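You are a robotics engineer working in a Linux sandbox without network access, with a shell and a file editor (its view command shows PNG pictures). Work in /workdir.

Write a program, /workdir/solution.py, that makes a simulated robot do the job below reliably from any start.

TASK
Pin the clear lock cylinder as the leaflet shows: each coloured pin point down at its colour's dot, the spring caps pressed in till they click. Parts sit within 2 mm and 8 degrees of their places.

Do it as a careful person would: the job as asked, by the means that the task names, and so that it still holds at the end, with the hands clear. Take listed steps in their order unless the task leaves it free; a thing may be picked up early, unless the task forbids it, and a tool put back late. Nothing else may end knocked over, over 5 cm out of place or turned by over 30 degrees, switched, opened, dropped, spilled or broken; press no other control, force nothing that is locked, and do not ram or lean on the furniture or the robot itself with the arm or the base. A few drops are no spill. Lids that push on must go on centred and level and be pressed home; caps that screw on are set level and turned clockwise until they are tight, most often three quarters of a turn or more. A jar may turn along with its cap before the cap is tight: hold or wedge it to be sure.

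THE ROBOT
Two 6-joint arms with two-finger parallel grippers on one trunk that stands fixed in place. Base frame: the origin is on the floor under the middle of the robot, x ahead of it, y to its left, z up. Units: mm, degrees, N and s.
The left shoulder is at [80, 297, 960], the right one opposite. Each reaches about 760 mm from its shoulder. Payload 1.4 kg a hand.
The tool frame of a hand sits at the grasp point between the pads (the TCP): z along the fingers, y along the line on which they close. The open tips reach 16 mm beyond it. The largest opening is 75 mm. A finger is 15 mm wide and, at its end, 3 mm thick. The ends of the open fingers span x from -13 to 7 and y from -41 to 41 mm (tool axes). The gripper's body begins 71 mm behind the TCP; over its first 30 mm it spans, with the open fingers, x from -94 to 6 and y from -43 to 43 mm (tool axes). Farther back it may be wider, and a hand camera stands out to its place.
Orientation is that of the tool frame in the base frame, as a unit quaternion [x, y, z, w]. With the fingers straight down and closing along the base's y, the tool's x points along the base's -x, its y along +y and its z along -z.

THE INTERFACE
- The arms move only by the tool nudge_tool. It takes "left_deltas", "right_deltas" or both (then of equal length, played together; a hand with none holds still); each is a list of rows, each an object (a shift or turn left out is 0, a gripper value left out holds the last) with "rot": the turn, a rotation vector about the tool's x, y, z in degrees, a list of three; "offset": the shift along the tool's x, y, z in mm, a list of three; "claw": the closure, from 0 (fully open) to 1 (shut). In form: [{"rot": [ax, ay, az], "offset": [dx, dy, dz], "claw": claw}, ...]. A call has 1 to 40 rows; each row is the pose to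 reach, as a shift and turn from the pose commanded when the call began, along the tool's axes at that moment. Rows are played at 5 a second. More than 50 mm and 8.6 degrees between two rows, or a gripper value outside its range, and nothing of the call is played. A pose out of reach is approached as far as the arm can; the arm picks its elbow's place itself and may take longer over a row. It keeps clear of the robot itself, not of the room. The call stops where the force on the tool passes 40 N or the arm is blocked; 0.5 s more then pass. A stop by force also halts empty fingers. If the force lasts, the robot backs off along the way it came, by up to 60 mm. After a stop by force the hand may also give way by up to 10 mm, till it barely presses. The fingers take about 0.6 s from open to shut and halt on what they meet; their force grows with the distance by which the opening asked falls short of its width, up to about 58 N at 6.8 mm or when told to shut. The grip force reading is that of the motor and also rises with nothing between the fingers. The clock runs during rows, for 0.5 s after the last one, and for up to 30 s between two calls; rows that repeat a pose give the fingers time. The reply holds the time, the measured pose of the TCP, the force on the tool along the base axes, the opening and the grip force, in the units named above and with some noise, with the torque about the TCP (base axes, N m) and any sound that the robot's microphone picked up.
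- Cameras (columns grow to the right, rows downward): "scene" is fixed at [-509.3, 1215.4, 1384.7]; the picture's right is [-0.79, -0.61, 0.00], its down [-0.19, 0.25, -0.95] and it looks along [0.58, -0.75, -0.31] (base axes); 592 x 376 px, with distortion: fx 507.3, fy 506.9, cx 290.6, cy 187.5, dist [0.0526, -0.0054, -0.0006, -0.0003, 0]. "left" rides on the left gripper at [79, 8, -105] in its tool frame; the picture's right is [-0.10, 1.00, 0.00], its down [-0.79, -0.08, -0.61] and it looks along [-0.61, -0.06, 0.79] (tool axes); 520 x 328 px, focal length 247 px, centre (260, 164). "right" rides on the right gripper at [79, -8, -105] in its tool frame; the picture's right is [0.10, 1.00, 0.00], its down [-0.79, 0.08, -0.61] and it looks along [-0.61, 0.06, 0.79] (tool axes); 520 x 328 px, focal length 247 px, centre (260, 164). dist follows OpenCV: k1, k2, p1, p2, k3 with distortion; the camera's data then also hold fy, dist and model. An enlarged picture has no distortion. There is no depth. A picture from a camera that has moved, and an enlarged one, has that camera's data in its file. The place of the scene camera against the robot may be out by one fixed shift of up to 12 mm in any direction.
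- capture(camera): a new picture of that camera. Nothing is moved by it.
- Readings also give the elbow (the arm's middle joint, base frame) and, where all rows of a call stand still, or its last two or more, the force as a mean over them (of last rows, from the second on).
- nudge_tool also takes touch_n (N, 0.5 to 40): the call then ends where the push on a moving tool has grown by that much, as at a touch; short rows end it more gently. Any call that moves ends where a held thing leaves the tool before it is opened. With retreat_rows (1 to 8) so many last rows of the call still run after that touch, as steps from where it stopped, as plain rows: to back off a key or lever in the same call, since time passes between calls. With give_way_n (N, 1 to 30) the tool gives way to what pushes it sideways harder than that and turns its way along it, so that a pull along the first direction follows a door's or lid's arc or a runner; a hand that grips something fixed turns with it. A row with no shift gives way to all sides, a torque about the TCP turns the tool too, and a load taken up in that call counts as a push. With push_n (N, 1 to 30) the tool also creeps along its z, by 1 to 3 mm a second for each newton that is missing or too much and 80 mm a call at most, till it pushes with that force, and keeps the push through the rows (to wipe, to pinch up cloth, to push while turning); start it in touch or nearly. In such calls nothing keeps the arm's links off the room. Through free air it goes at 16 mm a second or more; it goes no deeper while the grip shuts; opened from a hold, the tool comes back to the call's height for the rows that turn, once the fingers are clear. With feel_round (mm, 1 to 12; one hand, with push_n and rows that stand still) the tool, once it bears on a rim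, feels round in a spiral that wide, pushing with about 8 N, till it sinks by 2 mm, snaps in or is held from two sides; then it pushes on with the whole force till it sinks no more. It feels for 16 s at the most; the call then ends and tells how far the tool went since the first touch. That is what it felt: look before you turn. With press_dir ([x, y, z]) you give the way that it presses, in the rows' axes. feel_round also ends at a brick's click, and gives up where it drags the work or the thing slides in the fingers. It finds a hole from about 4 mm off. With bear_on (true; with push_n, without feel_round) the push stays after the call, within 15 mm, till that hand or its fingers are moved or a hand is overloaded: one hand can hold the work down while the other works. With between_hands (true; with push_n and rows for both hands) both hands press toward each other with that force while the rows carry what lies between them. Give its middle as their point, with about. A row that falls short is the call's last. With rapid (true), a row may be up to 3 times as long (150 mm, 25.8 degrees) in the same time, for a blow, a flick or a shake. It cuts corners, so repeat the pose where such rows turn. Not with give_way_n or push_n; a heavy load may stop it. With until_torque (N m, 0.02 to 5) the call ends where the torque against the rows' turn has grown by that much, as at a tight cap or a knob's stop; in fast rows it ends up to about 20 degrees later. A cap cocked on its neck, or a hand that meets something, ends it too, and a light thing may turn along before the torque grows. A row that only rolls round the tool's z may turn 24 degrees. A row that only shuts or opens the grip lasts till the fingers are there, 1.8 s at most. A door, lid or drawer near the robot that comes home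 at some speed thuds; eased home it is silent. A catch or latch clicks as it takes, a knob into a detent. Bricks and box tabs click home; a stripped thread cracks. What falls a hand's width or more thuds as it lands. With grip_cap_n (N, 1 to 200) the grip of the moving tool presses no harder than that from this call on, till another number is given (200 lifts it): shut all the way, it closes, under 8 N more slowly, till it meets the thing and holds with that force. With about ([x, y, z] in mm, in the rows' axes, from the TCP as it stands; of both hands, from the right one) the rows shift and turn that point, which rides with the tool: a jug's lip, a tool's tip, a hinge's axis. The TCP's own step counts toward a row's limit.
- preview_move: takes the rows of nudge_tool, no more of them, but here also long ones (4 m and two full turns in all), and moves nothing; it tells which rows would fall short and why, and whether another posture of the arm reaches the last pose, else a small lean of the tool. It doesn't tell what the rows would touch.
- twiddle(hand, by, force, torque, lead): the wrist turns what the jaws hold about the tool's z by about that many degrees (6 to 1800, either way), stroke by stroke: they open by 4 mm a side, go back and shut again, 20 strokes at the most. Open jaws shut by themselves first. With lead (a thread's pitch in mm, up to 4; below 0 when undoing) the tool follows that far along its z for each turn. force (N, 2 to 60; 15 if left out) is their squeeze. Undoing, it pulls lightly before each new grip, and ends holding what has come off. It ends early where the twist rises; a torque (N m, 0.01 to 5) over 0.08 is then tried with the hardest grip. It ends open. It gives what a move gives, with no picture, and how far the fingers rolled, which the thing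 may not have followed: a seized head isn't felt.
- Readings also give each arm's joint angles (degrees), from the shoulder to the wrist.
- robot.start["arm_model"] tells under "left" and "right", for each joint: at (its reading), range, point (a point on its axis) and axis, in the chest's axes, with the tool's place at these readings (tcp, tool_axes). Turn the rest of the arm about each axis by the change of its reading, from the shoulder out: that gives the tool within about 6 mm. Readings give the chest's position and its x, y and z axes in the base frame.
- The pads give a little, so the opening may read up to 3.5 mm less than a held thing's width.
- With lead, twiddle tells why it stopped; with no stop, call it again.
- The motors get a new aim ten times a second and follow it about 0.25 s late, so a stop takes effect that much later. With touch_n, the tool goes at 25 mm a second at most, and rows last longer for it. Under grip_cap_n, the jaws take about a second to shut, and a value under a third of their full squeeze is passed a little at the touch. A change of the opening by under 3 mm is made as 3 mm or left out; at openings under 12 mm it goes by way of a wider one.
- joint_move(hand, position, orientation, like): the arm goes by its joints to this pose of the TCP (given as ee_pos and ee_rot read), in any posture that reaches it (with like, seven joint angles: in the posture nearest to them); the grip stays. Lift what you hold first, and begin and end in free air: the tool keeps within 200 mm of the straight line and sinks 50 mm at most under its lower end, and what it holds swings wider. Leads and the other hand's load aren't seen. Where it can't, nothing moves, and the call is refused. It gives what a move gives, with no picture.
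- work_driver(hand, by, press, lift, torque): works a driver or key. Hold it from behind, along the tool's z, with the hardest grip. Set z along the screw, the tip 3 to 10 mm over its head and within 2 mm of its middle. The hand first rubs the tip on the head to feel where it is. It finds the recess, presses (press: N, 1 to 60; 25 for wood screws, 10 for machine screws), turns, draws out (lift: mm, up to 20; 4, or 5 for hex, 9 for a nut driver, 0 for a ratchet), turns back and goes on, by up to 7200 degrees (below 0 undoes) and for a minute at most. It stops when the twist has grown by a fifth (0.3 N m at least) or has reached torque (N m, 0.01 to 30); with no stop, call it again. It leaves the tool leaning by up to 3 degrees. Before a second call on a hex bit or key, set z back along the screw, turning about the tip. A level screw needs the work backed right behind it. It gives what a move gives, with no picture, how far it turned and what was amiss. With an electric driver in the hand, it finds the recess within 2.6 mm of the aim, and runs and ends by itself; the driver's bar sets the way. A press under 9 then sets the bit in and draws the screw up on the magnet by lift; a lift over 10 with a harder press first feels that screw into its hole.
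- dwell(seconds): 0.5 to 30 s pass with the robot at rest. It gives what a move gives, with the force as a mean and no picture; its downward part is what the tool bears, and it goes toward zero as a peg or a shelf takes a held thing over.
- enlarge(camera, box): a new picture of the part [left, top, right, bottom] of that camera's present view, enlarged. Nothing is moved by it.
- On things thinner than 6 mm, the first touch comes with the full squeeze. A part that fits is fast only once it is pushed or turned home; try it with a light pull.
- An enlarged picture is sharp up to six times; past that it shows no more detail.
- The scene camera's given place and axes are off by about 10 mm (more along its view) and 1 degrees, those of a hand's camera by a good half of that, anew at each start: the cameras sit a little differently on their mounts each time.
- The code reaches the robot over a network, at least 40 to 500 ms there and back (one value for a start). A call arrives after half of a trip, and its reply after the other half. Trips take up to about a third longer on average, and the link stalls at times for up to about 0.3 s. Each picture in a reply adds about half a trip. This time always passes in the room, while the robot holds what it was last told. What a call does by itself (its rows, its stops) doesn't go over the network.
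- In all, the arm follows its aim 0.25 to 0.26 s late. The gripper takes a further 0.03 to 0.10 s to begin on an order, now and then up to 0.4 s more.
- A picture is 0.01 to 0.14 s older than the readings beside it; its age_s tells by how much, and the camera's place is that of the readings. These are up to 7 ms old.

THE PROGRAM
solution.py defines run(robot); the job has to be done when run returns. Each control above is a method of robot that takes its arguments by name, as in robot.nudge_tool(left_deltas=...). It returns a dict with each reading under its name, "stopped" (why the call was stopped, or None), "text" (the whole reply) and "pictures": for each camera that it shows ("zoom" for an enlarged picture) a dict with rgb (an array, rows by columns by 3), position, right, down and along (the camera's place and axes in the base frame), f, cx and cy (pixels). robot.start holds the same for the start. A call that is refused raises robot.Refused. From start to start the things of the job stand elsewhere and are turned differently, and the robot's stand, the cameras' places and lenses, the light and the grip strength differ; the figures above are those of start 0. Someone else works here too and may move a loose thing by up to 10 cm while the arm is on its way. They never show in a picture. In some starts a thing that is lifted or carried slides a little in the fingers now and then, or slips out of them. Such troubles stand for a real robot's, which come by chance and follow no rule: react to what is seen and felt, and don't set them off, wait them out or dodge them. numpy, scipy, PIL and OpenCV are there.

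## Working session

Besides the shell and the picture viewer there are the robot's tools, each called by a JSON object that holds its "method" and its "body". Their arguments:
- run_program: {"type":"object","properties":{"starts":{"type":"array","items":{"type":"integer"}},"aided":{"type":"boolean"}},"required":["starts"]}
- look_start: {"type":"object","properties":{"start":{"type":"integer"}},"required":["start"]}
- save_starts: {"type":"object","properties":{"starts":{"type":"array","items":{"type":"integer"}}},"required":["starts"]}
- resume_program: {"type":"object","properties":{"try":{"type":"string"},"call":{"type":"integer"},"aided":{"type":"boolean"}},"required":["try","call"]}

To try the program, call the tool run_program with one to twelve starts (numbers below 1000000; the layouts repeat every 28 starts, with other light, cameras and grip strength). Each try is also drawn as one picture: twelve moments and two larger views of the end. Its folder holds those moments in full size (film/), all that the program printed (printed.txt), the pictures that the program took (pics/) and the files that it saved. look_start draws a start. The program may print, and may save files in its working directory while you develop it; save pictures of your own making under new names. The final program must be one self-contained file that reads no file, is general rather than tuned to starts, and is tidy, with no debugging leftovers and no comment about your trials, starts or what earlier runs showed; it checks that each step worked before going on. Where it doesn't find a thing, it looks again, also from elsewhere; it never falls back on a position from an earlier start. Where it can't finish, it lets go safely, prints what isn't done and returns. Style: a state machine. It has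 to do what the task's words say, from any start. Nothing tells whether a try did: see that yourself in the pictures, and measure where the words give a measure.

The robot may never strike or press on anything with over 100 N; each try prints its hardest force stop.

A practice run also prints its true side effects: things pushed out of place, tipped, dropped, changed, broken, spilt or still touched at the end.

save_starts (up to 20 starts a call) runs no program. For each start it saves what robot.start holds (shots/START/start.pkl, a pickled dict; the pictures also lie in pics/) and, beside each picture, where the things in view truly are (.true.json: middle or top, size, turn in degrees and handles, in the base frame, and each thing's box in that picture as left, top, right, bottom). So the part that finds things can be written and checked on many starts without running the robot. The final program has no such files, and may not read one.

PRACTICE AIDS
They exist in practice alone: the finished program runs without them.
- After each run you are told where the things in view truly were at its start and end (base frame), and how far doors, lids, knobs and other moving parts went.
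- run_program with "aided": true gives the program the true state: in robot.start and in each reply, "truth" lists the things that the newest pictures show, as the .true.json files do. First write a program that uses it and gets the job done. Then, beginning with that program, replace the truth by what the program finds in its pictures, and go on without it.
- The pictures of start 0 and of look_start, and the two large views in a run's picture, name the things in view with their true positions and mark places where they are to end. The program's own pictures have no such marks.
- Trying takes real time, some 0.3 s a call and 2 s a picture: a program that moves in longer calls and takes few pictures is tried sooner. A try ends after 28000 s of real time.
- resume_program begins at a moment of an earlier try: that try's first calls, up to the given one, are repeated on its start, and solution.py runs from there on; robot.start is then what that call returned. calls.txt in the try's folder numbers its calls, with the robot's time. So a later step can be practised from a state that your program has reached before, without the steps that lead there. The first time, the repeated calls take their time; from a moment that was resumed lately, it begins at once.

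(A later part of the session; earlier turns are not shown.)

```bash
cd /workdir && wc -l src/*.py && cat src/g_plan.py
```

```text
   202 src/a_base.py
   356 src/b_edges.py
   106 src/c_room.py
   406 src/d_arm.py
   129 src/dev.py
   192 src/e_parts.py
   403 src/f_find.py
   313 src/g_plan.py
   552 src/h_job.py
    31 src/kin0.py
    40 src/x0.py
    82 src/x1.py
     3 src/z_run.py
  2815 total
# ---------------------------------------------------------------- choosing grips and viewpoints

Grip = collections.namedtuple('Grip', 'frame width cost')
Stand = collections.namedtuple('Stand', 'cost tool gap')
Plan = collections.namedtuple('Plan', 'cost arm grip pick site')
EASY, HOPELESS = 14, 70                     # costs of plans


def pinch(axes, on_part, on_pads):
    """The tool's pose that brings a point between the pads to a point of the part."""
    return pose(axes, np.subtract(on_part, axes @ on_pads))


def core_grips():
    for tilt, lean in itertools.product(range(0, 60, 10), range(-40, 41, 8)):
        for way, z, width, cost in ((90, 140, 56, 5), (90, 144, 56, 7), (90, 104, 49.4, 0),
                                    (90, 85, 49.4, 0), (-90, 75, 49.4, 0)):
            yield Grip(pinch(ALONG_BORE.T @ attitude(way, tilt, lean), z * EZ, (-3, 0, 2)), width,
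                       cost + abs(tilt - 35) / 20 + abs(lean) / 20)


def key_grips():
    """Aslant over the bow, one finger on the key's shoulder."""
    shoulder = np.array([0, 12.3, KEY_SHOULDER])
    for slant, tilt, shallow in itertools.product((30, 35, 40), range(15, 55, 5), range(4)):
        axes = ALONG_BORE.T @ attitude(0, tilt, slant)
        width = (shoulder - BOW) @ axes[:, 1] + BOW_R
        yield Grip(pinch(axes, shoulder, (-1, width / 2, 9 + shallow)), width, 2 + 2 * shallow + abs(tilt - 25) / 20)


def small_grips(kind):
    """Across the upper end, from end to end, and for a cap also by its spring."""
    top, width = PROFILES[kind][-1][0], 2 * PROFILES[kind][-2][1]
    ways = [(tilt, 0, top - down, 0, width, (5 - min(down, 5))**2 / 5 + abs(tilt - 25) / 25)
            for tilt in range(-110, 151, 5) for down in (1, 3, 5, 8)[:4 - (kind == 'cap')]]
    ways += [(0, lean, top / 2, aside, top, 3 + abs(aside)) for lean in (-90, 90) for aside in (0, -3, 3)]
    if kind == 'cap':
        ways += [(side * tilt, 0, z, 0, 10.2, 2) for side in (-1, 1) for tilt in (70, 90, 110) for z in (7, 12)]
    for (tilt, lean, z, aside, across, cost), shallow in itertools.product(ways, (0, 2, 4)):
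        yield Grip(pinch(attitude(0, tilt, lean), z * EZ, (1, aside, 9 + shallow)), across, cost + shallow)
    if kind != 'cap':
        # A leaning hand reaches farthest, but its upper finger needs a deep hold.
        for tilt, side, lean, down in itertools.product(range(30, 61, 5), (-1, 1), (20, 30, 35, 40), (4, 6)):
            yield Grip(pinch(attitude(0, tilt, side * lean), (top - down) * EZ, (1, 0, 9)), width + 4,
                       lean / 2 + 2 * (6 - down))


@functools.cache
def grips(kind):
    """The ways to hold a part, as tool poses in its frame."""
    return list(core_grips() if kind == 'core' else key_grips() if kind == 'key' else small_grips(kind))


@functools.cache
def settled_grips(kind):
    """The same ways, as they are once the pads have turned the part square."""
    return [grip._replace(frame=inv(squared(Part(kind, inv(grip.frame))).frame)) for grip in grips(kind)]


SPINS = np.array([pose(turn([0, 0, a])) for a in range(0, 360, 10)])


class Site:
    """Where a part is taken or let go: its poses there (one will do), and the way in and out."""

    def __init__(self, name, frames, approach, costs=0, hole=None):
        self.name, self.frames, self.approach = name, np.array(frames), np.array(approach)
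        self.costs, self.hole = np.array(costs), hole
        self.stands = {}

    def tools(self, arm, holds):
        """The tool's poses, and what they cost, for each of a stack of holds on the part."""
        tools, costs = self.frames @ holds[:, None], self.costs
        if self.name == 'hole':
            sink = sink_of(holds)[:, None]
            tools[..., 2, 3] -= sink
            costs = costs + np.where(sink > 5, (10 - sink)**2 / 3, np.inf)
        return tools, costs + posture_cost(arm, tools, self.approach)

    def stand(self, arm, grip, rods):
        """The best pose and opening of the hand here, for one grip."""
        key = arm, grip.frame.tobytes()
        if key not in self.stands:
            (tools,), (costs,) = self.tools(arm, grip.frame[None])
            self.stands[key] = best_stand(tools, costs, self.approach, grip.width, rods)
        return self.stands[key]

    def release(self, arm, grip, rods):
        """The stand for letting go; a little above the mat where the fingertips would touch it first."""
        for height in (0, 2, 4, 7, 12) if self.name == 'mat' else (0,):
            raised = Site(self.name, shifted(self.frames, height * EZ), self.approach, self.costs)
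            stand = raised.stand(arm, grip, rods)
            if stand.tool is not None:
                return stand
        raise Trouble(f'the {arm.held.kind} cannot be put in place as it is held')


def mouth_of(hole):
    """The mouth of a chamber or, counting on from those, of a hole in the caps' rack."""
    if hole < len(CHAMBERS):
        return Lock.to_kit((LOCK_X, CHAMBERS[hole], LOCK_TOP))
    return np.array([*RACK[hole - len(CHAMBERS)], RACK_Z], float)


def seat_of(kind, short=0):
    """The pose of core or key when it is so many millimetres short of home."""
    return Lock.frame @ pose(ALONG_BORE, SEATED[kind] - short * EY)


def hole_site(hole):
    return Site('hole', shifted(SPINS, mouth_of(hole)), 24 * EZ, hole=hole)


def bore_site(kind):
    """Core and key are carried in only so far; the fingers push them the rest of the way."""
    shorts = dict(core=(50, 68), key=(6, 14))[kind]
    return Site('bore', [seat_of(kind, short) for short in shorts],
                (TRAVEL[kind] + 14 - shorts[0]) * seat_of(kind)[:3, 2], (0, 1))


def site_of(part):
    """The place where a part is; a driver may be taken by either end."""
    if not part.small:
        return Site('mat', [part.frame], 45 * EZ)
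    ways = [part] + [part.reversed()] * (part.kind == 'driver')
    return Site('mat', np.vstack([way.frame @ SPINS for way in ways]), 30 * EZ)


def free_places(kind, rods, count, rng):
    """Poses in which a part could lie on the mat with room all round it, its grips facing up."""
    spots = rng.uniform((BOARD[0] + 45, BOARD[2] + 45, 0), (BOARD[1] - 45, BOARD[3] - 45, 0), (3000, 3))
    middles, axes = resting(kind, spots, rng.uniform(-np.pi, np.pi, len(spots)), 1)
    length, radius = PROFILES[kind][-1]
    line = middles[:, None] + np.linspace(-.5, .5, 7)[:, None] * length * axes[:, None]
    line[..., 2] = MAT_Z + radius + 8
    room = clearance(np.dstack([line, np.zeros(line.shape[:2])]), rods, FIXTURES[:-1], far=50)
    free = (room > radius + 12) & (terrain(line) == MAT_Z).all(1)
    frames = np.array([Part.at(kind, *place).frame for place in zip(middles[free], axes[free][:count])])
    return frames.reshape(-1, 4, 4) @ pose(turn(-90 * EZ * (kind != 'core')))


def stood_up(frames):
    """Upright poses on the mat in place of lying ones."""
    return np.array([pose(at=(*frame[:2, 3], MAT_Z)) for frame in frames]).reshape(-1, 4, 4)


def refuge(kind, rods, rng):
    """Where a held part can be put down: the key in its stand, any other on the mat."""
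    if kind == 'key':
        return Site('mat', [pose(ALONG_BORE, STOWED[kind])], 45 * EZ)
    frames = free_places(kind, rods, 200 if kind == 'core' else 30, rng)
    if kind != 'core':
        frames = np.vstack([frame @ SPINS[::3] for frame in (*frames, *stood_up(frames))])
    return Site('mat', frames, 40 * EZ)


def reach_of(grip):
    """How far a small part that stands upright reaches below the fingers."""
    balls = carried(grip, hand_balls(0)[:16])
    return (balls[..., 2] - balls[..., 3]).min(-1)


def sink_of(grip):
    """How deep into a hole the part is taken before it is let go."""
    return np.minimum(reach_of(grip) - 1.5, 10)


def posture_cost(arm, tools, approach):
    """For a stack of poses, each reached by a straight approach: infinite where out of reach."""
    cost = 0
    for share in (0, 1):
        q = arm.solve(shifted(tools, share * approach))
        room = np.minimum(joint_room(q), np.nan_to_num(q[..., 2] - 22) / 2)
        cost = cost + np.where(room > 3, np.maximum(14 - room, 0)**2 / 30
                               + (q[..., 0] / 62)**8 + (q[..., 4] / 40)**2 + (q[..., 5] / 90)**2, np.inf)
    for tool in arm.shunned:
        alike = np.interp((tools * tool)[..., :3, :3].sum((-1, -2)), (2.7, 3), (0, 1))
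        cost = cost + 10 * alike * (norm((tools - tool)[..., :3, 3]) < 45)
    return cost


def backed(tools, height):
    """Poses drawn back upward in the pads' own plane, so that the fingers clear what is between them."""
    tools = tools.copy()
    tools[..., :3, 3] += height * unit(EZ - tools[..., 2:3, 1] * tools[..., :3, 1])
    return tools


def opened(tools, by):
    """Poses raised so that the lower finger, opened by so much, is no lower than when shut."""
    tools = tools.copy()
    tools[..., 2, 3] += by / 2 * np.abs(tools[..., 2, 1])
    return tools


def best_stand(tools, costs, approach, width, rods):
    """The cheapest of the tool's poses once crowding is counted, with the opening to use.

    What lies right under the fingertips crowds them less than what stands beside them.
    """
    hopeful = np.argsort(costs)[:min(40, np.isfinite(costs).sum())]
    best = Stand(np.inf, None, None)
    for spare, extra in ((10, 0), (6, 3)) if width else ((0, 0),):
        if len(hopeful) and costs.min() + extra < best.cost:
            gap, there = min(width + spare, FULL_GAP), opened(tools[hopeful], spare * (width < 45))
            sweep = np.array([shifted(there, share * approach) for share in (0, .3, 1)]
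                             + [backed(there, height) for height in (3, .4 * approach[2], approach[2])])
            lowest, *others = clearance(carried(sweep, hand_balls(gap)), rods, far=6)
            room = np.min([np.maximum(lowest, 2.5 * lowest), *others], 0)
            total = costs[hopeful] + extra + np.interp(room, (-.81, -.8, .5, 1.5, 3, 5), (1e9, 40, 13, 6, 2, 0))
            if total.min() < min(best.cost, 1e3):
                best = Stand(total.min(), tools[hopeful[total.argmin()]], gap)
    return best


def best_plan(arms, kind, source, target, rods, limit):
    """The cheapest way to take a part from site to site, if there is one under the limit."""
    taken, settled, best = grips(kind), settled_grips(kind), None
    first, second = (np.array([site.tools(arm, np.array([grip.frame for grip in ways]))[1].min(1) for arm in arms])
                     for site, ways in ((source, taken), (target, settled)))
    least = first + second + [grip.cost for grip in taken]
    for which, k in zip(*np.unravel_index(np.argsort(least, None), least.shape)):
        if least[which, k] >= limit - .5:
            break
        arm, grip = arms[which], taken[k]
        pick = source.stand(arm, grip, rods)
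        if grip.cost + pick.cost + second[which, k] < limit:
            cost = grip.cost + pick.cost + target.stand(arm, settled[k], rods).cost
            if cost < limit:
                best, limit = Plan(cost, arm, grip, pick, target), cost
    return best


def relay_plan(arms, kind, source, target, rods, limit, rng):
    """A plan to lay a part down where it can be taken better; its cost is that of both legs."""
    best = None
    for attempt in range(40):
        places = free_places(kind, rods, 4 + 80 // (1 + attempt), rng)
        stops = Site('mat', stood_up(places) if kind == 'driver' and attempt % 4 < 2 else places, source.approach)
        onward = best_plan([arms[attempt % 2]], kind, stops, target, rods, min(limit, 25))
        if onward:
            stop = site_of(Part(kind, onward.pick.tool @ inv(onward.grip.frame)))
            first = best_plan(arms, kind, source, stop, rods, limit - onward.cost)
            if first:
                limit = first.cost + onward.cost
                best = first._replace(cost=limit)
        if best and best.cost < 3 * attempt + 12:
            break
    return best


def best_touch(arms, point, approach, rods):
    """An arm, a tool pose and a point of the shut fingers with which to press on a point."""
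    if approach[2]:
        pad, choices = (4.5, 0, FINGER_TIP), itertools.product(range(-60, 61, 10), range(5, 50, 5), [0])
    else:
        pad, choices = (-1, 4, 8), itertools.product((-15, 0, 15), range(0, 55, 5), range(0, 30, 5))
    choices = np.array(list(choices))
    tools = np.array([pinch(attitude(*choice), point, pad) for choice in choices])
    stands = {arm: best_stand(tools, posture_cost(arm, tools, approach) + np.abs(choices) @ (.02, .15, .05),
                              approach, 0, rods) for arm in arms}
    arm = min(arms, key=lambda arm: stands[arm].cost + 3 * (arm is not arms[0]))
    if stands[arm].tool is None:
        raise Trouble('no hand can press there')
    return arm, stands[arm].tool, np.array(pad)


@functools.cache
def glances():
    """Tool axes, each with a direction in the picture's free half and a share of the distance."""
    draws = np.random.default_rng(0).uniform((-170, -30, -45, -.6, -.42, .9),
                                             (170, 80, 45, .6, -.2, 1.5), (5000, 6))
    return (np.array([attitude(*draw[:3]) for draw in draws]),
            unit(np.c_[draws[:, 3:5], np.ones(len(draws))]), draws[:, 5])


def viewpoint(arm, point, distance, fault, rods, room=18):
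    """Joint readings from which the camera sees a point; fault(eyes) rates the camera's places."""
    axes, sights, shares = glances()
    eyes = point - np.einsum('nij,nj->ni', axes @ arm.lens[:3, :3], sights) * shares[:, None] * distance
    tools = np.tile(np.eye(4), (len(axes), 1, 1))
    tools[:, :3, :3], tools[:, :3, 3] = axes, eyes - axes @ arm.lens[:3, 3]
    q = arm.solve(tools)
    cost = fault(eyes) + 20 * shares + np.abs(q - arm.q).max(1) / 12 + (q[:, 4] / 25)**2
    fit = (joint_room(q) > 5) & (q[:, 2] > 35) & (q[:, 2] < 150) & (tools[:, 2, 3] > 70)
    order = np.nonzero(fit)[0][np.argsort(cost[fit])]
    for some in np.array_split(order, 1 + len(order) // 40) if len(order) else []:
        free = clearance(carried(tools[some], hand_balls(arm.gap)), rods, far=room + 1) > room
        if free.any():
            return q[some[free.argmax()]]
    raise Trouble(f'the {arm.name} camera finds no place to look from')


def vantages(arms, spots, weights, count, rng):
    """Arms and joint readings from which, taken together, the spots are seen best from above."""
    options = []
    for arm in arms:
        draws = rng.uniform((-140, -30, -20, -230, -480), (140, 15, 20, 50, 480), (2500, 5))
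        tools = np.array([pose(attitude(*draw[:3]), (*draw[3:], 180)) for draw in draws])
        q = arm.solve(tools)
        view = copy.deepcopy(arm.wide)
        view.hide([apply(inv(arm.lens), hull) for hull in hand_hulls(0, 4)])
        for k in np.nonzero((joint_room(q) > 5) & (q[:, 2] > 40) & (q[:, 2] < 140))[0]:
            view.camera = tools[k] @ arm.lens
            seen = view.shows(view.project(spots), 15) & ~screened(spots, view.eye, [RACK_BLOCK])
            options.append((arm, q[k], view.eye, seen * unit(view.eye - spots)[:, 2]**4))
    chosen = []
    for _ in range(count):
        best = max(options, key=lambda option: weights @ option[3])
        weights = weights * (1 - .6 * best[3])
        options = [option for option in options if norm(option[2] - best[2]) > 90]
        chosen.append(best)
    return [option[:2] for option in sorted(chosen, key=lambda o: (o[0].name, o[1][5] > 0, o[2][1]))]
```

```bash
cd /workdir && head -c 29000 src/h_job.py
```

```text
# ---------------------------------------------------------------- the job

KIT = collections.Counter(core=1, key=1, driver=6, cap=6, **dict.fromkeys(PIN_LENGTH, 1))
BENCH_MIDDLE = np.array([-50, 100, 0])
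MOST_SETBACKS = 12                                  # in a row, with no part fitted in between


class Job:
    """The state machine. Each state is a method that returns the next one."""

    def __init__(self, robot):
        self.robot = robot
        self.arms = [Arm(robot, 'left'), Arm(robot, 'right')]
        self.arms[0].other, self.arms[1].other = self.arms[::-1]
        self.rng = np.random.default_rng(1)
        self.loose = []                             # parts whose places are known, not yet fitted
        self.seated = {}                            # core and key, once they are in
        self.stacks = [[] for _ in CHAMBERS]        # what each chamber holds
        self.clicked = set()                        # chambers whose caps are home
        self.dots = None                            # each chamber's colour
        self.last_seen = None                       # where a part went missing
        self.ghosts = []                            # parts that were not where they seemed to be
        self.pending = None                         # the state that a setback must not skip
        self.arm = self.part = self.plan = self.site = self.goal = self.gap = None
        self.layer = self.tries = self.setbacks = 0

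    # ---- getting about

    def parts(self):
        return self.loose + [part.moved(Lock.frame) for part in sum(self.stacks, [*self.seated.values()])]

    def rods(self, but=None):
        return (rods_of(part for part in self.parts() if part is not but)
                + body_rods(*[arm.root[:3, 3] for arm in self.arms]))

    def go(self, arm, q, gap=None):
        """Takes an arm to other joint readings by a free way, the other arm resting at home."""
        if joint_room(q) < -2:
            raise Trouble(f'the {arm.name} hand cannot reach')
        if q is not arm.home:
            self.park(arm.other)
        self.arm = arm
        if gap is not None and gap < arm.gap - 3:
            arm.grip(gap)
        rods = self.rods() + [(ball[:3], EZ, ball[3], ball[3] + 10) for ball in arm.other.balls()]
        balls = np.vstack([hand_balls(width) for width in {arm.gap, arm.gap if gap is None else gap}])
        if arm.held:
            balls = np.vstack([balls, carried(arm.held.frame, arm.held.balls())])

        def room(path):
            return clearance(np.array([np.vstack([carried(arm.tool(at), balls), link_balls(arm.root, at)])
                                       for at in path]), rods)

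        if not arm.travel(*arm.route(q, room), gap=gap):
            raise Trouble(f'the {arm.name} arm was stopped on its way')

    def park(self, arm):
        if np.abs(arm.q - arm.home).max() > 5:
            self.go(arm, arm.home)

    def peer(self, point, sight, distance):
        """Brings the camera that suits best to look at a point along a direction."""
        def fault(eyes):
            return 100 * norm(unit(point - eyes) - unit(sight))

        places = [(arm, viewpoint(arm, point, distance, fault, self.rods())) for arm in self.arms]
        arm, q = min(places, key=lambda place: fault(apply(place[0].tool(place[1]), place[0].lens[:3, 3]))
                     + 20 * (place[0] is not self.arm))
        self.go(arm, q)
        return arm

    def watch(self, arm, *sights):
        """Close-ups, each given as (point, span), with the hand's place corrected by them."""
        views = arm.at_rest(lambda: [arm.snap(), *itertools.starmap(arm.close_up, sights)])
        arm.locate(views, self.rods() + (arm.load().rods() if arm.held else []))
        return views[1:]

    # ---- finding the kit and the hands' true places

    def find_kit(self, arm):
        ahead = -25 * arm.side
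        if arm.other.in_kit is not None:
            ahead = heading(apply(arm.other.shoulder @ inv(arm.other.root), (-90, 40, 0)) - arm.shoulder[:3, 3])
        for posture, sweep in itertools.product(((22, 88, 76), (5, 100, 72), (30, 70, 70)), (0, -15, 15)):
            arm.travel(np.array([ahead + sweep * arm.side, *posture, 0, 0]))
            view = arm.snap()
            view.camera = shifted(arm.shoulder @ forward(arm.q) @ arm.mount, -BENCH_HEIGHT * EZ)
            camera = find_kit(view)
            if camera is not None:
                arm.in_kit = shifted(arm.shoulder, camera[:3, 3] - view.eye - BENCH_HEIGHT * EZ)
                x, information, *_ = fit_camera([view], camera, np.diag([1, 1, 1, .2, .2, .2])**2)
                arm.learn(camera @ twist(x), information)
                return
        raise Trouble(f'the {arm.name} camera does not find the kit')

    def calibrate(self, arm):
        """Looks at the kit from ever more different postures, then at the fingers."""
        rng, matched = np.random.default_rng(0), 0
        for _ in range(20000):
            target = rng.uniform((-120, 100 * arm.side, MAT_Z), (0, 160 + 100 * arm.side, MAT_Z))
            axes = attitude(rng.uniform(-100, 100), rng.uniform(-25, 25), rng.normal() * 12)
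            sight, lens = axes @ (-.45, 0, .89), axes @ arm.mount[:3, 3]
            distance = (rng.uniform(180, 215) + lens[2] - MAT_Z) / sight[2]
            q = arm.solve(pose(axes, target + sight * distance - lens))
            if joint_room(q) > 2 and q[2] < 135 and abs(q[4]) < 40 and np.abs(q - arm.q).max() < 25 + 20 * matched:
                arm.travel(q)
                matched += arm.locate([arm.at_rest(arm.snap)])
                if matched >= 7:
                    arm.learn_fingers()
                    if arm.knows_fingers:
                        return
        raise Trouble(f'the {arm.name} hand cannot be calibrated')

    def wake(self):
        for arm in self.arms:
            arm.anchor()
            arm.travel(arm.home, gap=0)
        for arm in self.arms:
            if not arm.knows_fingers:
                self.find_kit(arm)
                self.calibrate(arm)
                arm.travel(arm.home, gap=0)
        return self.survey

    # ---- finding the parts

    def overlook(self, count, middle, spread):
        """Views down on the bench, most of them round a place."""
        spots = bench_spots(30)
        weights = 1 / (1 + (norm(spots[:, :2] - middle[:2]) / spread)**4)
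        views = []
        for arm, q in vantages(self.arms, spots, weights, count, self.rng):
            self.go(arm, q, gap=0)
            views.append(arm.at_rest(arm.panorama))
            arm.locate(views[-1:], self.rods())
        return views

    def missing(self):
        return KIT - collections.Counter(part.kind for part in self.parts())

    def forget(self, part):
        """Has a part looked for anew, doubting what was taken for it."""
        self.loose.remove(part)
        self.ghosts.append(part)

    def survey(self):
        """Looks for the missing parts: first where one was last seen, then all over the bench."""
        rounds, views = [(11, BENCH_MIDDLE, 400, .2)], []
        if self.last_seen is not None and len(self.ghosts) < 2:
            rounds[:0] = [(3, self.last_seen, 80, .37), (3, self.last_seen, 160, .35)]
        self.last_seen = None
        for count, middle, spread, least in rounds:
            if not self.missing():
                break
            views += self.overlook(count, middle, spread)
            candidates = [(score - .08 * sum(overlap(part, ghost) for ghost in self.ghosts), part)
                          for score, part in Search(views).candidates(self.missing(), middle, 1.7 * spread)]
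            self.loose += [refit(part, views, 1)[0]
                           for part in select(candidates, self.missing(), self.parts(), least)]
        return self.rescue if self.dots else self.read_dots

    def read_dots(self):
        middle, views = Lock.to_kit([DOT_X, np.mean(CHAMBERS), DOT_Z]), []
        for sight in ((1, 0, -.8), (1, .6, -1.5), (1, -.6, -.5)):
            views += self.watch(self.peer(middle, sight, 230), (middle, 90))
            order, margin = dot_colours(views)
            if margin > .25:
                self.dots = order
                return self.rescue
        raise Trouble('the dots cannot be read')

    # ---- taking a part

    def kind_for(self, chamber):
        return (self.dots[chamber], 'driver', 'cap')[self.layer]

    def due(self):
        """The kinds and sites of which one is to be done next, by the leaflet's order."""
        for kind in ('core', 'key'):
            if kind not in self.seated:
                return [(kind, bore_site(kind))]
        self.layer = min(*map(len, self.stacks), 2)
        return [(self.kind_for(k), hole_site(k))
                for k, stack in enumerate(self.stacks) if len(stack) == self.layer]

    def rescue(self):
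        """Plans to stand a cap in the rack that leans on the board's edge and could roll off the bench."""
        holes = [hole for hole in range(len(CHAMBERS), len(CHAMBERS + RACK))
                 if all(norm(part.middle - mouth_of(hole)) > 15 for part in self.loose)]
        for part in self.loose if self.setbacks < 4 and not self.seated else []:
            if part.kind == 'cap' and .2 < abs(part.axis[2]) < .98:
                source = site_of(part)
                plans = [best_plan(self.arms, 'cap', source, hole_site(hole), self.rods(part), EASY + 8)
                         for hole in holes]
                if any(plans):
                    self.part, self.plan = part, min(filter(None, plans), key=lambda plan: plan.cost)
                    return self.approach
        return self.choose

    def choose(self):
        """Settles on a part and a plan for it: straight to its site, or by way of a better place."""
        due, options = self.due(), []
        self.pending, self.tries = None, 0
        if not due or self.setbacks >= MOST_SETBACKS:
            return self.finish
        for part in sorted(self.loose, key=lambda part: (part.axis[2] > .9) == (part.kind == 'cap')):
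            sites = sorted((site for kind, site in due if kind == part.kind),
                           key=lambda site: abs(site.frames[0, 1, 3] - part.middle[1]))
            source = site_of(part)
            for site in sites[:1] + sites[1:][-1:]:
                plan = best_plan(self.arms, part.kind, source, site, self.rods(part), HOPELESS)
                options.append((plan.cost if plan else HOPELESS, plan, part, source, site))
                if options[-1][0] < EASY:
                    self.part, self.plan = part, plan
                    return self.approach
        for cost, plan, part, source, site in sorted(options, key=lambda option: option[0]):
            if cost > EASY + 8:
                plan = relay_plan(self.arms, part.kind, source, site, self.rods(part),
                                  cost - 2 if plan else 2 * cost, self.rng) or plan
            if plan:
                self.part, self.plan = part, plan
                return self.approach
        for part in {option[2] for option in options}:
            self.forget(part)
        if 'key' in self.seated:
            self.pending = self.inspect
        raise Trouble(f'no {due[0][0]} is found within reach')

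    def approach(self):
        """Brings the open fingers over the part and makes sure of how it lies."""
        arm, part, pick = self.plan.arm, self.part, self.plan.pick
        self.go(arm, arm.solve(backed(pick.tool, site_of(part).approach[2])), pick.gap)
        found = confirm(part, self.watch(arm, *sights_of(part)), self.rods(part))
        if found is None:
            self.forget(part)
            self.last_seen = part.middle
            raise Trouble(f'the {part.kind} is not where it was seen')
        change = found.frame @ inv(part.frame)
        if part.small:
            change = pose(swing(part.axis, found.axis), found.middle) @ pose(at=-part.middle)
        much = norm(found.middle - part.middle) > 4 or norm(turn_of(change)) > 10
        part.frame, self.goal = found.frame, change @ pick.tool
        if much:
            raise Trouble(f'the {part.kind} lies otherwise than was thought')
        return self.grasp

    def grasp(self):
        arm, part, grip = self.arm, self.part, self.plan.grip
        around = opened(self.goal, (self.plan.pick.gap - grip.width) * part.small)
        above = backed(around, .8 * site_of(part).approach[2])
        if norm(arm.miss(above, 9 * EZ)[:2]) > 2.5:
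            arm.glide(above, 6)
            arm.trim(above, 9 * EZ, (2, 2, 4), 3, 2)
        if not arm.glide(around, 6) or arm.miss(around, 9 * EZ)[2] < -5:
            raise Trouble(f'the fingers cannot get down to the {part.kind}')
        arm.trim(around, 9 * EZ, (1, 1, 1), 2)
        if around[2, 3] > self.goal[2, 3] + .7:
            arm.glide(self.goal)
        held = Part(part.kind, inv(arm.tool()) @ self.goal @ inv(grip.frame))
        arm.grip(0)
        if not max(grip.width - 7, 2) < arm.gap < grip.width + 2:
            arm.grip(self.plan.pick.gap)
            raise Trouble(f'the fingers missed the {part.kind}')
        self.loose.remove(part)
        arm.held, self.site = squared(held), self.plan.site
        width = arm.gap
        arm.glide(shifted(self.goal, site_of(part).approach), 6)
        if part.small and arm.gap < width - 2:
            arm.glide(shifted(self.goal, 2 * EZ), 6)
            self.gap, self.last_seen = self.plan.pick.gap, part.middle
            self.let_go(above)
            raise Trouble(f'the {part.kind} slid in the fingers and was put back')
        return self.carry

    def gauge(self):
        """Finds how the held part sits in the fingers, and by how much that has changed."""
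        arm, before = self.arm, self.arm.held
        if self.site.name == 'hole':
            self.watch(arm, (mouth_of(self.site.hole), 70))
        else:
            self.watch(arm)
        views = [arm.close_up(*sight) for sight in sights_of(arm.load())]
        found = fit_in_hand(before, arm.tool(), views)
        if found is None and self.site.name != 'mat':
            raise Trouble(f'the {before.kind} is not seen in the fingers')
        arm.held = found or before
        return angle(arm.held.axis, before.axis) + norm(arm.held.middle - before.middle)

    def carry(self):
        """Takes the held part to where its way into the site begins."""
        arm, site = self.arm, self.site
        for _ in range(3):
            stand = site.release(arm, self.plan.grip._replace(frame=inv(arm.held.frame)), self.rods())
            self.goal, self.gap = stand.tool @ arm.held.frame, stand.gap
            self.go(arm, arm.solve(shifted(stand.tool, site.approach)))
            if self.gauge() < 8:
                break
        return dict(bore=self.slide_in, hole=self.drop_in, mat=self.lay_down)[site.name]

    # ---- letting it go where it belongs

    def let_go(self, clear):
        """Opens the fingers and takes the hand to a pose clear of the part."""
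        self.arm.held = None
        self.arm.grip(self.gap)
        self.arm.glide(clear, 6)

    def fitted(self, check):
        """Notes that a part has gone in, and which state is to make sure of it."""
        self.pending, self.ghosts, self.setbacks = check, [], 0
        for arm in self.arms:
            arm.shunned, arm.sounds = [], ''

    def lay_down(self):
        arm = self.arm
        tool = self.goal @ inv(arm.held.frame)
        arm.glide(shifted(tool, 3 * EZ), 6)
        arm.trim(shifted(tool, 2 * EZ), arm.held.middle, (3, 3, 1.5), 1.5, 3)
        arm.glide(shifted(tool, -.5 * EZ), 1)
        self.loose.insert(0, Part(arm.held.kind, self.goal))
        self.let_go(backed(arm.tool(), self.site.approach[2]))
        return self.choose

    def slide_in(self):
        """Feels the core into the housing, or the key into the core, and slides it along."""
        arm, kind = self.arm, self.arm.held.kind
        way, last = TRAVEL[kind], (inv(seat_of(kind)) @ self.goal)[2, 3]
        inward = Lock.frame[:3, 1]

        def short():
            return apply(inv(seat_of(kind)), arm.load().tip)[2]

        def tool(back):
            return seat_of(kind, back) @ inv(arm.held.frame)

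        def feel(rest, push, sideways):
            toward = unit(arm.miss(tool(short()), nose)[:3])
            arm.lean(rest, nose, sweeping(push * inward, sideways * toward))

        for _ in range(5):
            nose = apply(arm.held.frame, NOSE[kind])
            if short() > way + 20:
                arm.glide(tool(way + 12), 5)
            arm.trim(tool(way + 4), nose, (.7, 1.5, .8), .8, 4)
            arm.glide(tool(way - 2), 3)
            rest = arm.aim
            for sideways in (1.2, 1.6, 2, 2.4):
                if short() > way - 4:
                    feel(rest, 1.2, sideways)
            stalls, step = 3 * (short() > way - 3), 8
            while stalls < 3 and short() > last + 4:
                before = short()
                arm.glide(tool(max(before - step, last)), 5, push=arm.give(arm.q, nose, 1.5 * inward))
                if short() > before - 3:
                    feel(arm.aim, 1 + stalls, 2)
                stalls, step = (stalls + 1, 8) if short() > before - 3 else (0, min(step + 6, 20))
            if short() < max(last + 8, 35):
                break
            arm.glide(tool(way + 12), 5)
            self.gauge()
        else:
            raise Trouble(f'the {kind} does not go in')
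        arm.glide(arm.tool(), 5)
        self.seated[kind] = arm.load().moved(inv(Lock.frame))
        self.fitted(self.check_seat)
        self.let_go(arm.tool() @ pose(at=-55 * EZ))
        return self.push_home

    def push_home(self):
        """Pushes with the shut fingers on the end of the core, or of the key once that is in."""
        kind, part = list(self.seated.items())[-1]
        inward, short = Lock.frame[:3, 1], max(SEATED[kind][1] - part.tip[1], 0)
        arm, tool, pad = best_touch([self.arm, self.arm.other], apply(seat_of(kind), BUTT[kind]),
                                    -(short + 18) * inward, rods_of(self.loose))
        self.go(arm, arm.solve(shifted(tool, -(short + 18) * inward)), gap=0)
        arm.glide(shifted(tool, -2 * inward), 4, push=arm.give(arm.q, pad, inward))
        arm.lean(arm.aim, pad, (1 + .2 * min(self.tries, 3)) * np.r_[0:6, 5, 5, 3, 0][:, None] * inward)
        arm.glide(shifted(arm.tool(), -15 * inward), 5)
        self.seated = {kind: Part(kind, pose(ALONG_BORE, SEATED[kind])) for kind in self.seated}
        self.tries += 1
        return self.check_seat

    def check_seat(self):
        """Looks how far core and key are in."""
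        def fit(guess, shift):
            return guess.fit(views, np.diag([.3, .5, 2 * shift, .1, .1, 3])**2)

        kind, last = list(self.seated.items())[-1]
        front = Lock.to_kit([LOCK_X, LOCK_FRONT - 20 + last.tip[1] - SEATED[kind][1], BORE_Z])
        views = self.watch(self.peer(front, (1, .8, -1), 190), (front, 100))
        for part in self.seated.values():
            short = SEATED[part.kind][1] - part.tip[1]
            guesses = [Part(part.kind, seat_of(part.kind, short + more)) for more in (0, *range(-8, 72, 8))]
            found, share = best_fit(guesses[0], fit, guesses[1:], .6)
            if share > .35:
                part.frame = inv(Lock.frame) @ found.frame
        if share <= .35:
            self.last_seen, self.pending = Lock.to_kit(self.seated.pop(kind).middle), None
            raise Trouble(f'the {kind} is not seen in the lock')
        if all(abs(part.tip[1] - SEATED[part.kind][1]) < .9 + .3 * self.tries for part in self.seated.values()):
            return self.choose
        if self.tries > 3:
            self.pending = self.push_home
            raise Trouble(f'the {kind} does not go home')
        return self.push_home

    def drop_in(self):
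        """Feels a pin or cap into the mouth of its hole, and lets it go there."""
        arm, hole = self.arm, self.site.hole
        out = unit((mouth_of(hole) - arm.root[:3, 3]) * (1, 1, 0))

        def height():
            return (arm.load().tip - mouth_of(hole))[2]

        def astray():
            return norm((arm.load().tip - mouth_of(hole))[:2]) > 7

        def tool(above):
            return pose(self.goal[:3, :3], mouth_of(hole) + above * EZ + offset * out) @ inv(arm.held.frame)

        for offset in (-1, -2.5, .5, -1, -4, 2):
            arm.glide(tool(4), 4)
            arm.trim(tool(3), arm.held.tip, (.8, .8, 2), 1.5, 3)
            arm.glide(tool(-3), 2)
            for k in range(2):
                if height() > -5 and not astray():
                    share = np.linspace(0, 1, 13)[:, None]
                    round_about = (5 * np.cos(2 * np.pi * share) * out
                                   + 2.5 * np.sin(2 * np.pi * share) * np.cross(EZ, out))
                    arm.lean(arm.solve(tool(-1)), arm.held.tip, (k + .3 + share) / 3.3 * round_about - 3.5 * EZ)
            if height() < -3.6 and not astray():
                arm.glide(tool(-sink_of(inv(arm.held.frame))), 3)
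                if height() < -4:
                    break
            arm.glide(shifted(arm.tool(), (3 - min(height(), 0)) * EZ), 4)
            arm.glide(tool(10), 4)
            if self.gauge() > 8:
                return self.carry
        else:
            raise Trouble(f'the {arm.held.kind} does not go into its hole')
        if hole >= len(CHAMBERS):
            self.loose.append(Part('cap', pose(at=mouth_of(hole) - CAP_SHANK * EZ)))
            self.let_go(backed(arm.tool(), 25))
            return self.rescue
        self.stacks[hole].append(in_chamber(arm.held.kind, hole))
        self.fitted(self.inspect)
        self.let_go(backed(arm.tool(), 25))
        if self.unpressed():
            return self.press
        return self.inspect if len(set(map(len, self.stacks))) == 1 else self.choose

    def unpressed(self):
        return [k for k, stack in enumerate(self.stacks) if len(stack) == 3 and k not in self.clicked]

    def press(self):
        """Presses a cap with the shut fingertips, ever harder, till it clicks."""
        chamber = self.unpressed()[0]
        cap = self.stacks[chamber][-1]
        top = Lock.to_kit(cap.tip + (cap.length + 1) * EZ)
        arm, tool, pad = best_touch([self.arm, self.arm.other], top, -EZ, rods_of(self.loose))
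        self.go(arm, arm.solve(shifted(tool, 15 * EZ)), gap=0)
        self.watch(arm, (top, 60))
        arm.glide(shifted(tool, 4 * EZ), 4)
        arm.trim(shifted(tool, 3 * EZ), pad, (1, 1, 2), 2)
        arm.glide(shifted(tool, -EZ), 2)
        for force in range(8, 33, 4):
            centring = np.clip(.7 * arm.miss(tool, pad)[:3] * (1, 1, 0), -3, 3)
            growing = np.arange(force - 3 if force > 8 else 1, force + 1)[:, None]
            pressed = arm.lean(arm.solve(tool), pad, centring - growing * EZ)
            if not pressed or 'snap' in arm.sounds or norm(arm.miss(tool, pad)[:3] * (1, 1, .8)) > 6:
                break
        arm.lean(arm.q, pad, -np.linspace(force * pressed, 0, 6)[:, None] * EZ)
        arm.glide(shifted(tool, 20 * EZ))
        self.tries += 1
        if 'snap' not in arm.sounds:
            raise Trouble('a cap did not click')
        self.clicked.add(chamber)
        self.fitted(self.inspect)
        return self.inspect if len(set(map(len, self.stacks))) == 1 else self.choose

    def inspect(self):
        """Looks through the housing's side which chambers hold their part of the layer in work."""
        parts = [in_chamber(self.kind_for(k), k) for k in range(len(CHAMBERS))]
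        middle, seen = Lock.to_kit(LOCK_MIDDLE + (95, 105, 125)[self.layer] * EZ), set(self.clicked)
        for sight in ((1, 0, -.6), (1, .4, -.5), (1, -.4, -.7)):
            views = self.watch(self.peer(middle, sight, 220), (middle + 27 * EY, 70), (middle - 27 * EY, 70))
            seen |= {k for k, part in enumerate(parts) if seen_in_lock(part, views)}
            if seen >= {k for k, stack in enumerate(self.stacks) if len(stack) > self.layer}:
                break
        for k, stack in enumerate(self.stacks):
            stack[self.layer:] = [parts[k]] * (k in seen)
        return self.press if self.unpressed() and self.tries < 3 else self.survey

    # ---- when something goes wrong, and the end

    def recover(self):
        """Gets the hand clear, and what it holds laid down, and goes on from what is known."""
        arm, tired = self.arm, self.setbacks >= MOST_SETBACKS
        if arm is None:
            return self.finish if tired else self.wake
        arm.shunned.append(arm.tool())
        if arm.held:
            if self.setbacks > MOST_SETBACKS + 3:
                return self.abandon
            if arm.held.kind != 'key' or tired:
                self.site = refuge(arm.held.kind, self.rods(), self.rng)
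            return self.carry
        if arm.lost:
            part, arm.lost = arm.lost, None
            self.last_seen = part.middle
            if self.seated and self.site.name == 'hole' and norm(part.tip - mouth_of(self.site.hole)) < 30:
                self.pending = self.inspect
            if self.site.name == 'bore' and norm(part.tip - seat_of(part.kind)[:3, 3]) < TRAVEL[part.kind] - 10:
                self.seated[part.kind], self.pending = part.moved(inv(Lock.frame)), self.check_seat
        arm.travel(*arm.risen(arm.q, 40))
        return self.finish if tired else self.pending or self.survey

    def abandon(self):
        """Lowers a part that cannot be carried on till it meets something, and leaves it there."""
        arm, tool, rods = self.arm, self.arm.tool(), self.rods()
        self.gap = min(arm.gap + 10, FULL_GAP)
        balls = np.vstack([hand_balls(self.gap), carried(arm.held.frame, arm.held.balls())])
        while clearance(carried(tool, balls), rods) > 1 and joint_room(arm.solve(shifted(tool, -EZ))) > 0:
            tool = shifted(tool, -EZ)
        arm.glide(tool, 4)
        self.let_go(backed(tool, 30))
        return self.finish

    def finish(self):
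        for arm in self.arms:
            if self.arm is None:
                arm.travel(arm.home)
            else:
                self.park(arm)

    def report(self):
        left = [f'the {kind} is not in' for kind in ('core', 'key') if kind not in self.seated]
        for k, stack in enumerate(self.stacks):
            if k not in self.clicked:
                lacks = ('its key pin', 'its driver pin', 'its spring cap', 'the click of its cap')[len(stack)]
                left.append(f'chamber {k + 1} lacks {lacks}')
        print('Not done: ' + '; '.join(left) if left else 'The cylinder is pinned.')

    def run(self, state):
        while state:
            try:
                state = state()
            except (Trouble, self.robot.Refused) as trouble:
                print('Setback:', trouble)
                self.setbacks += 1
                state = self.recover if self.setbacks < MOST_SETBACKS + 8 else None
        self.report()
```

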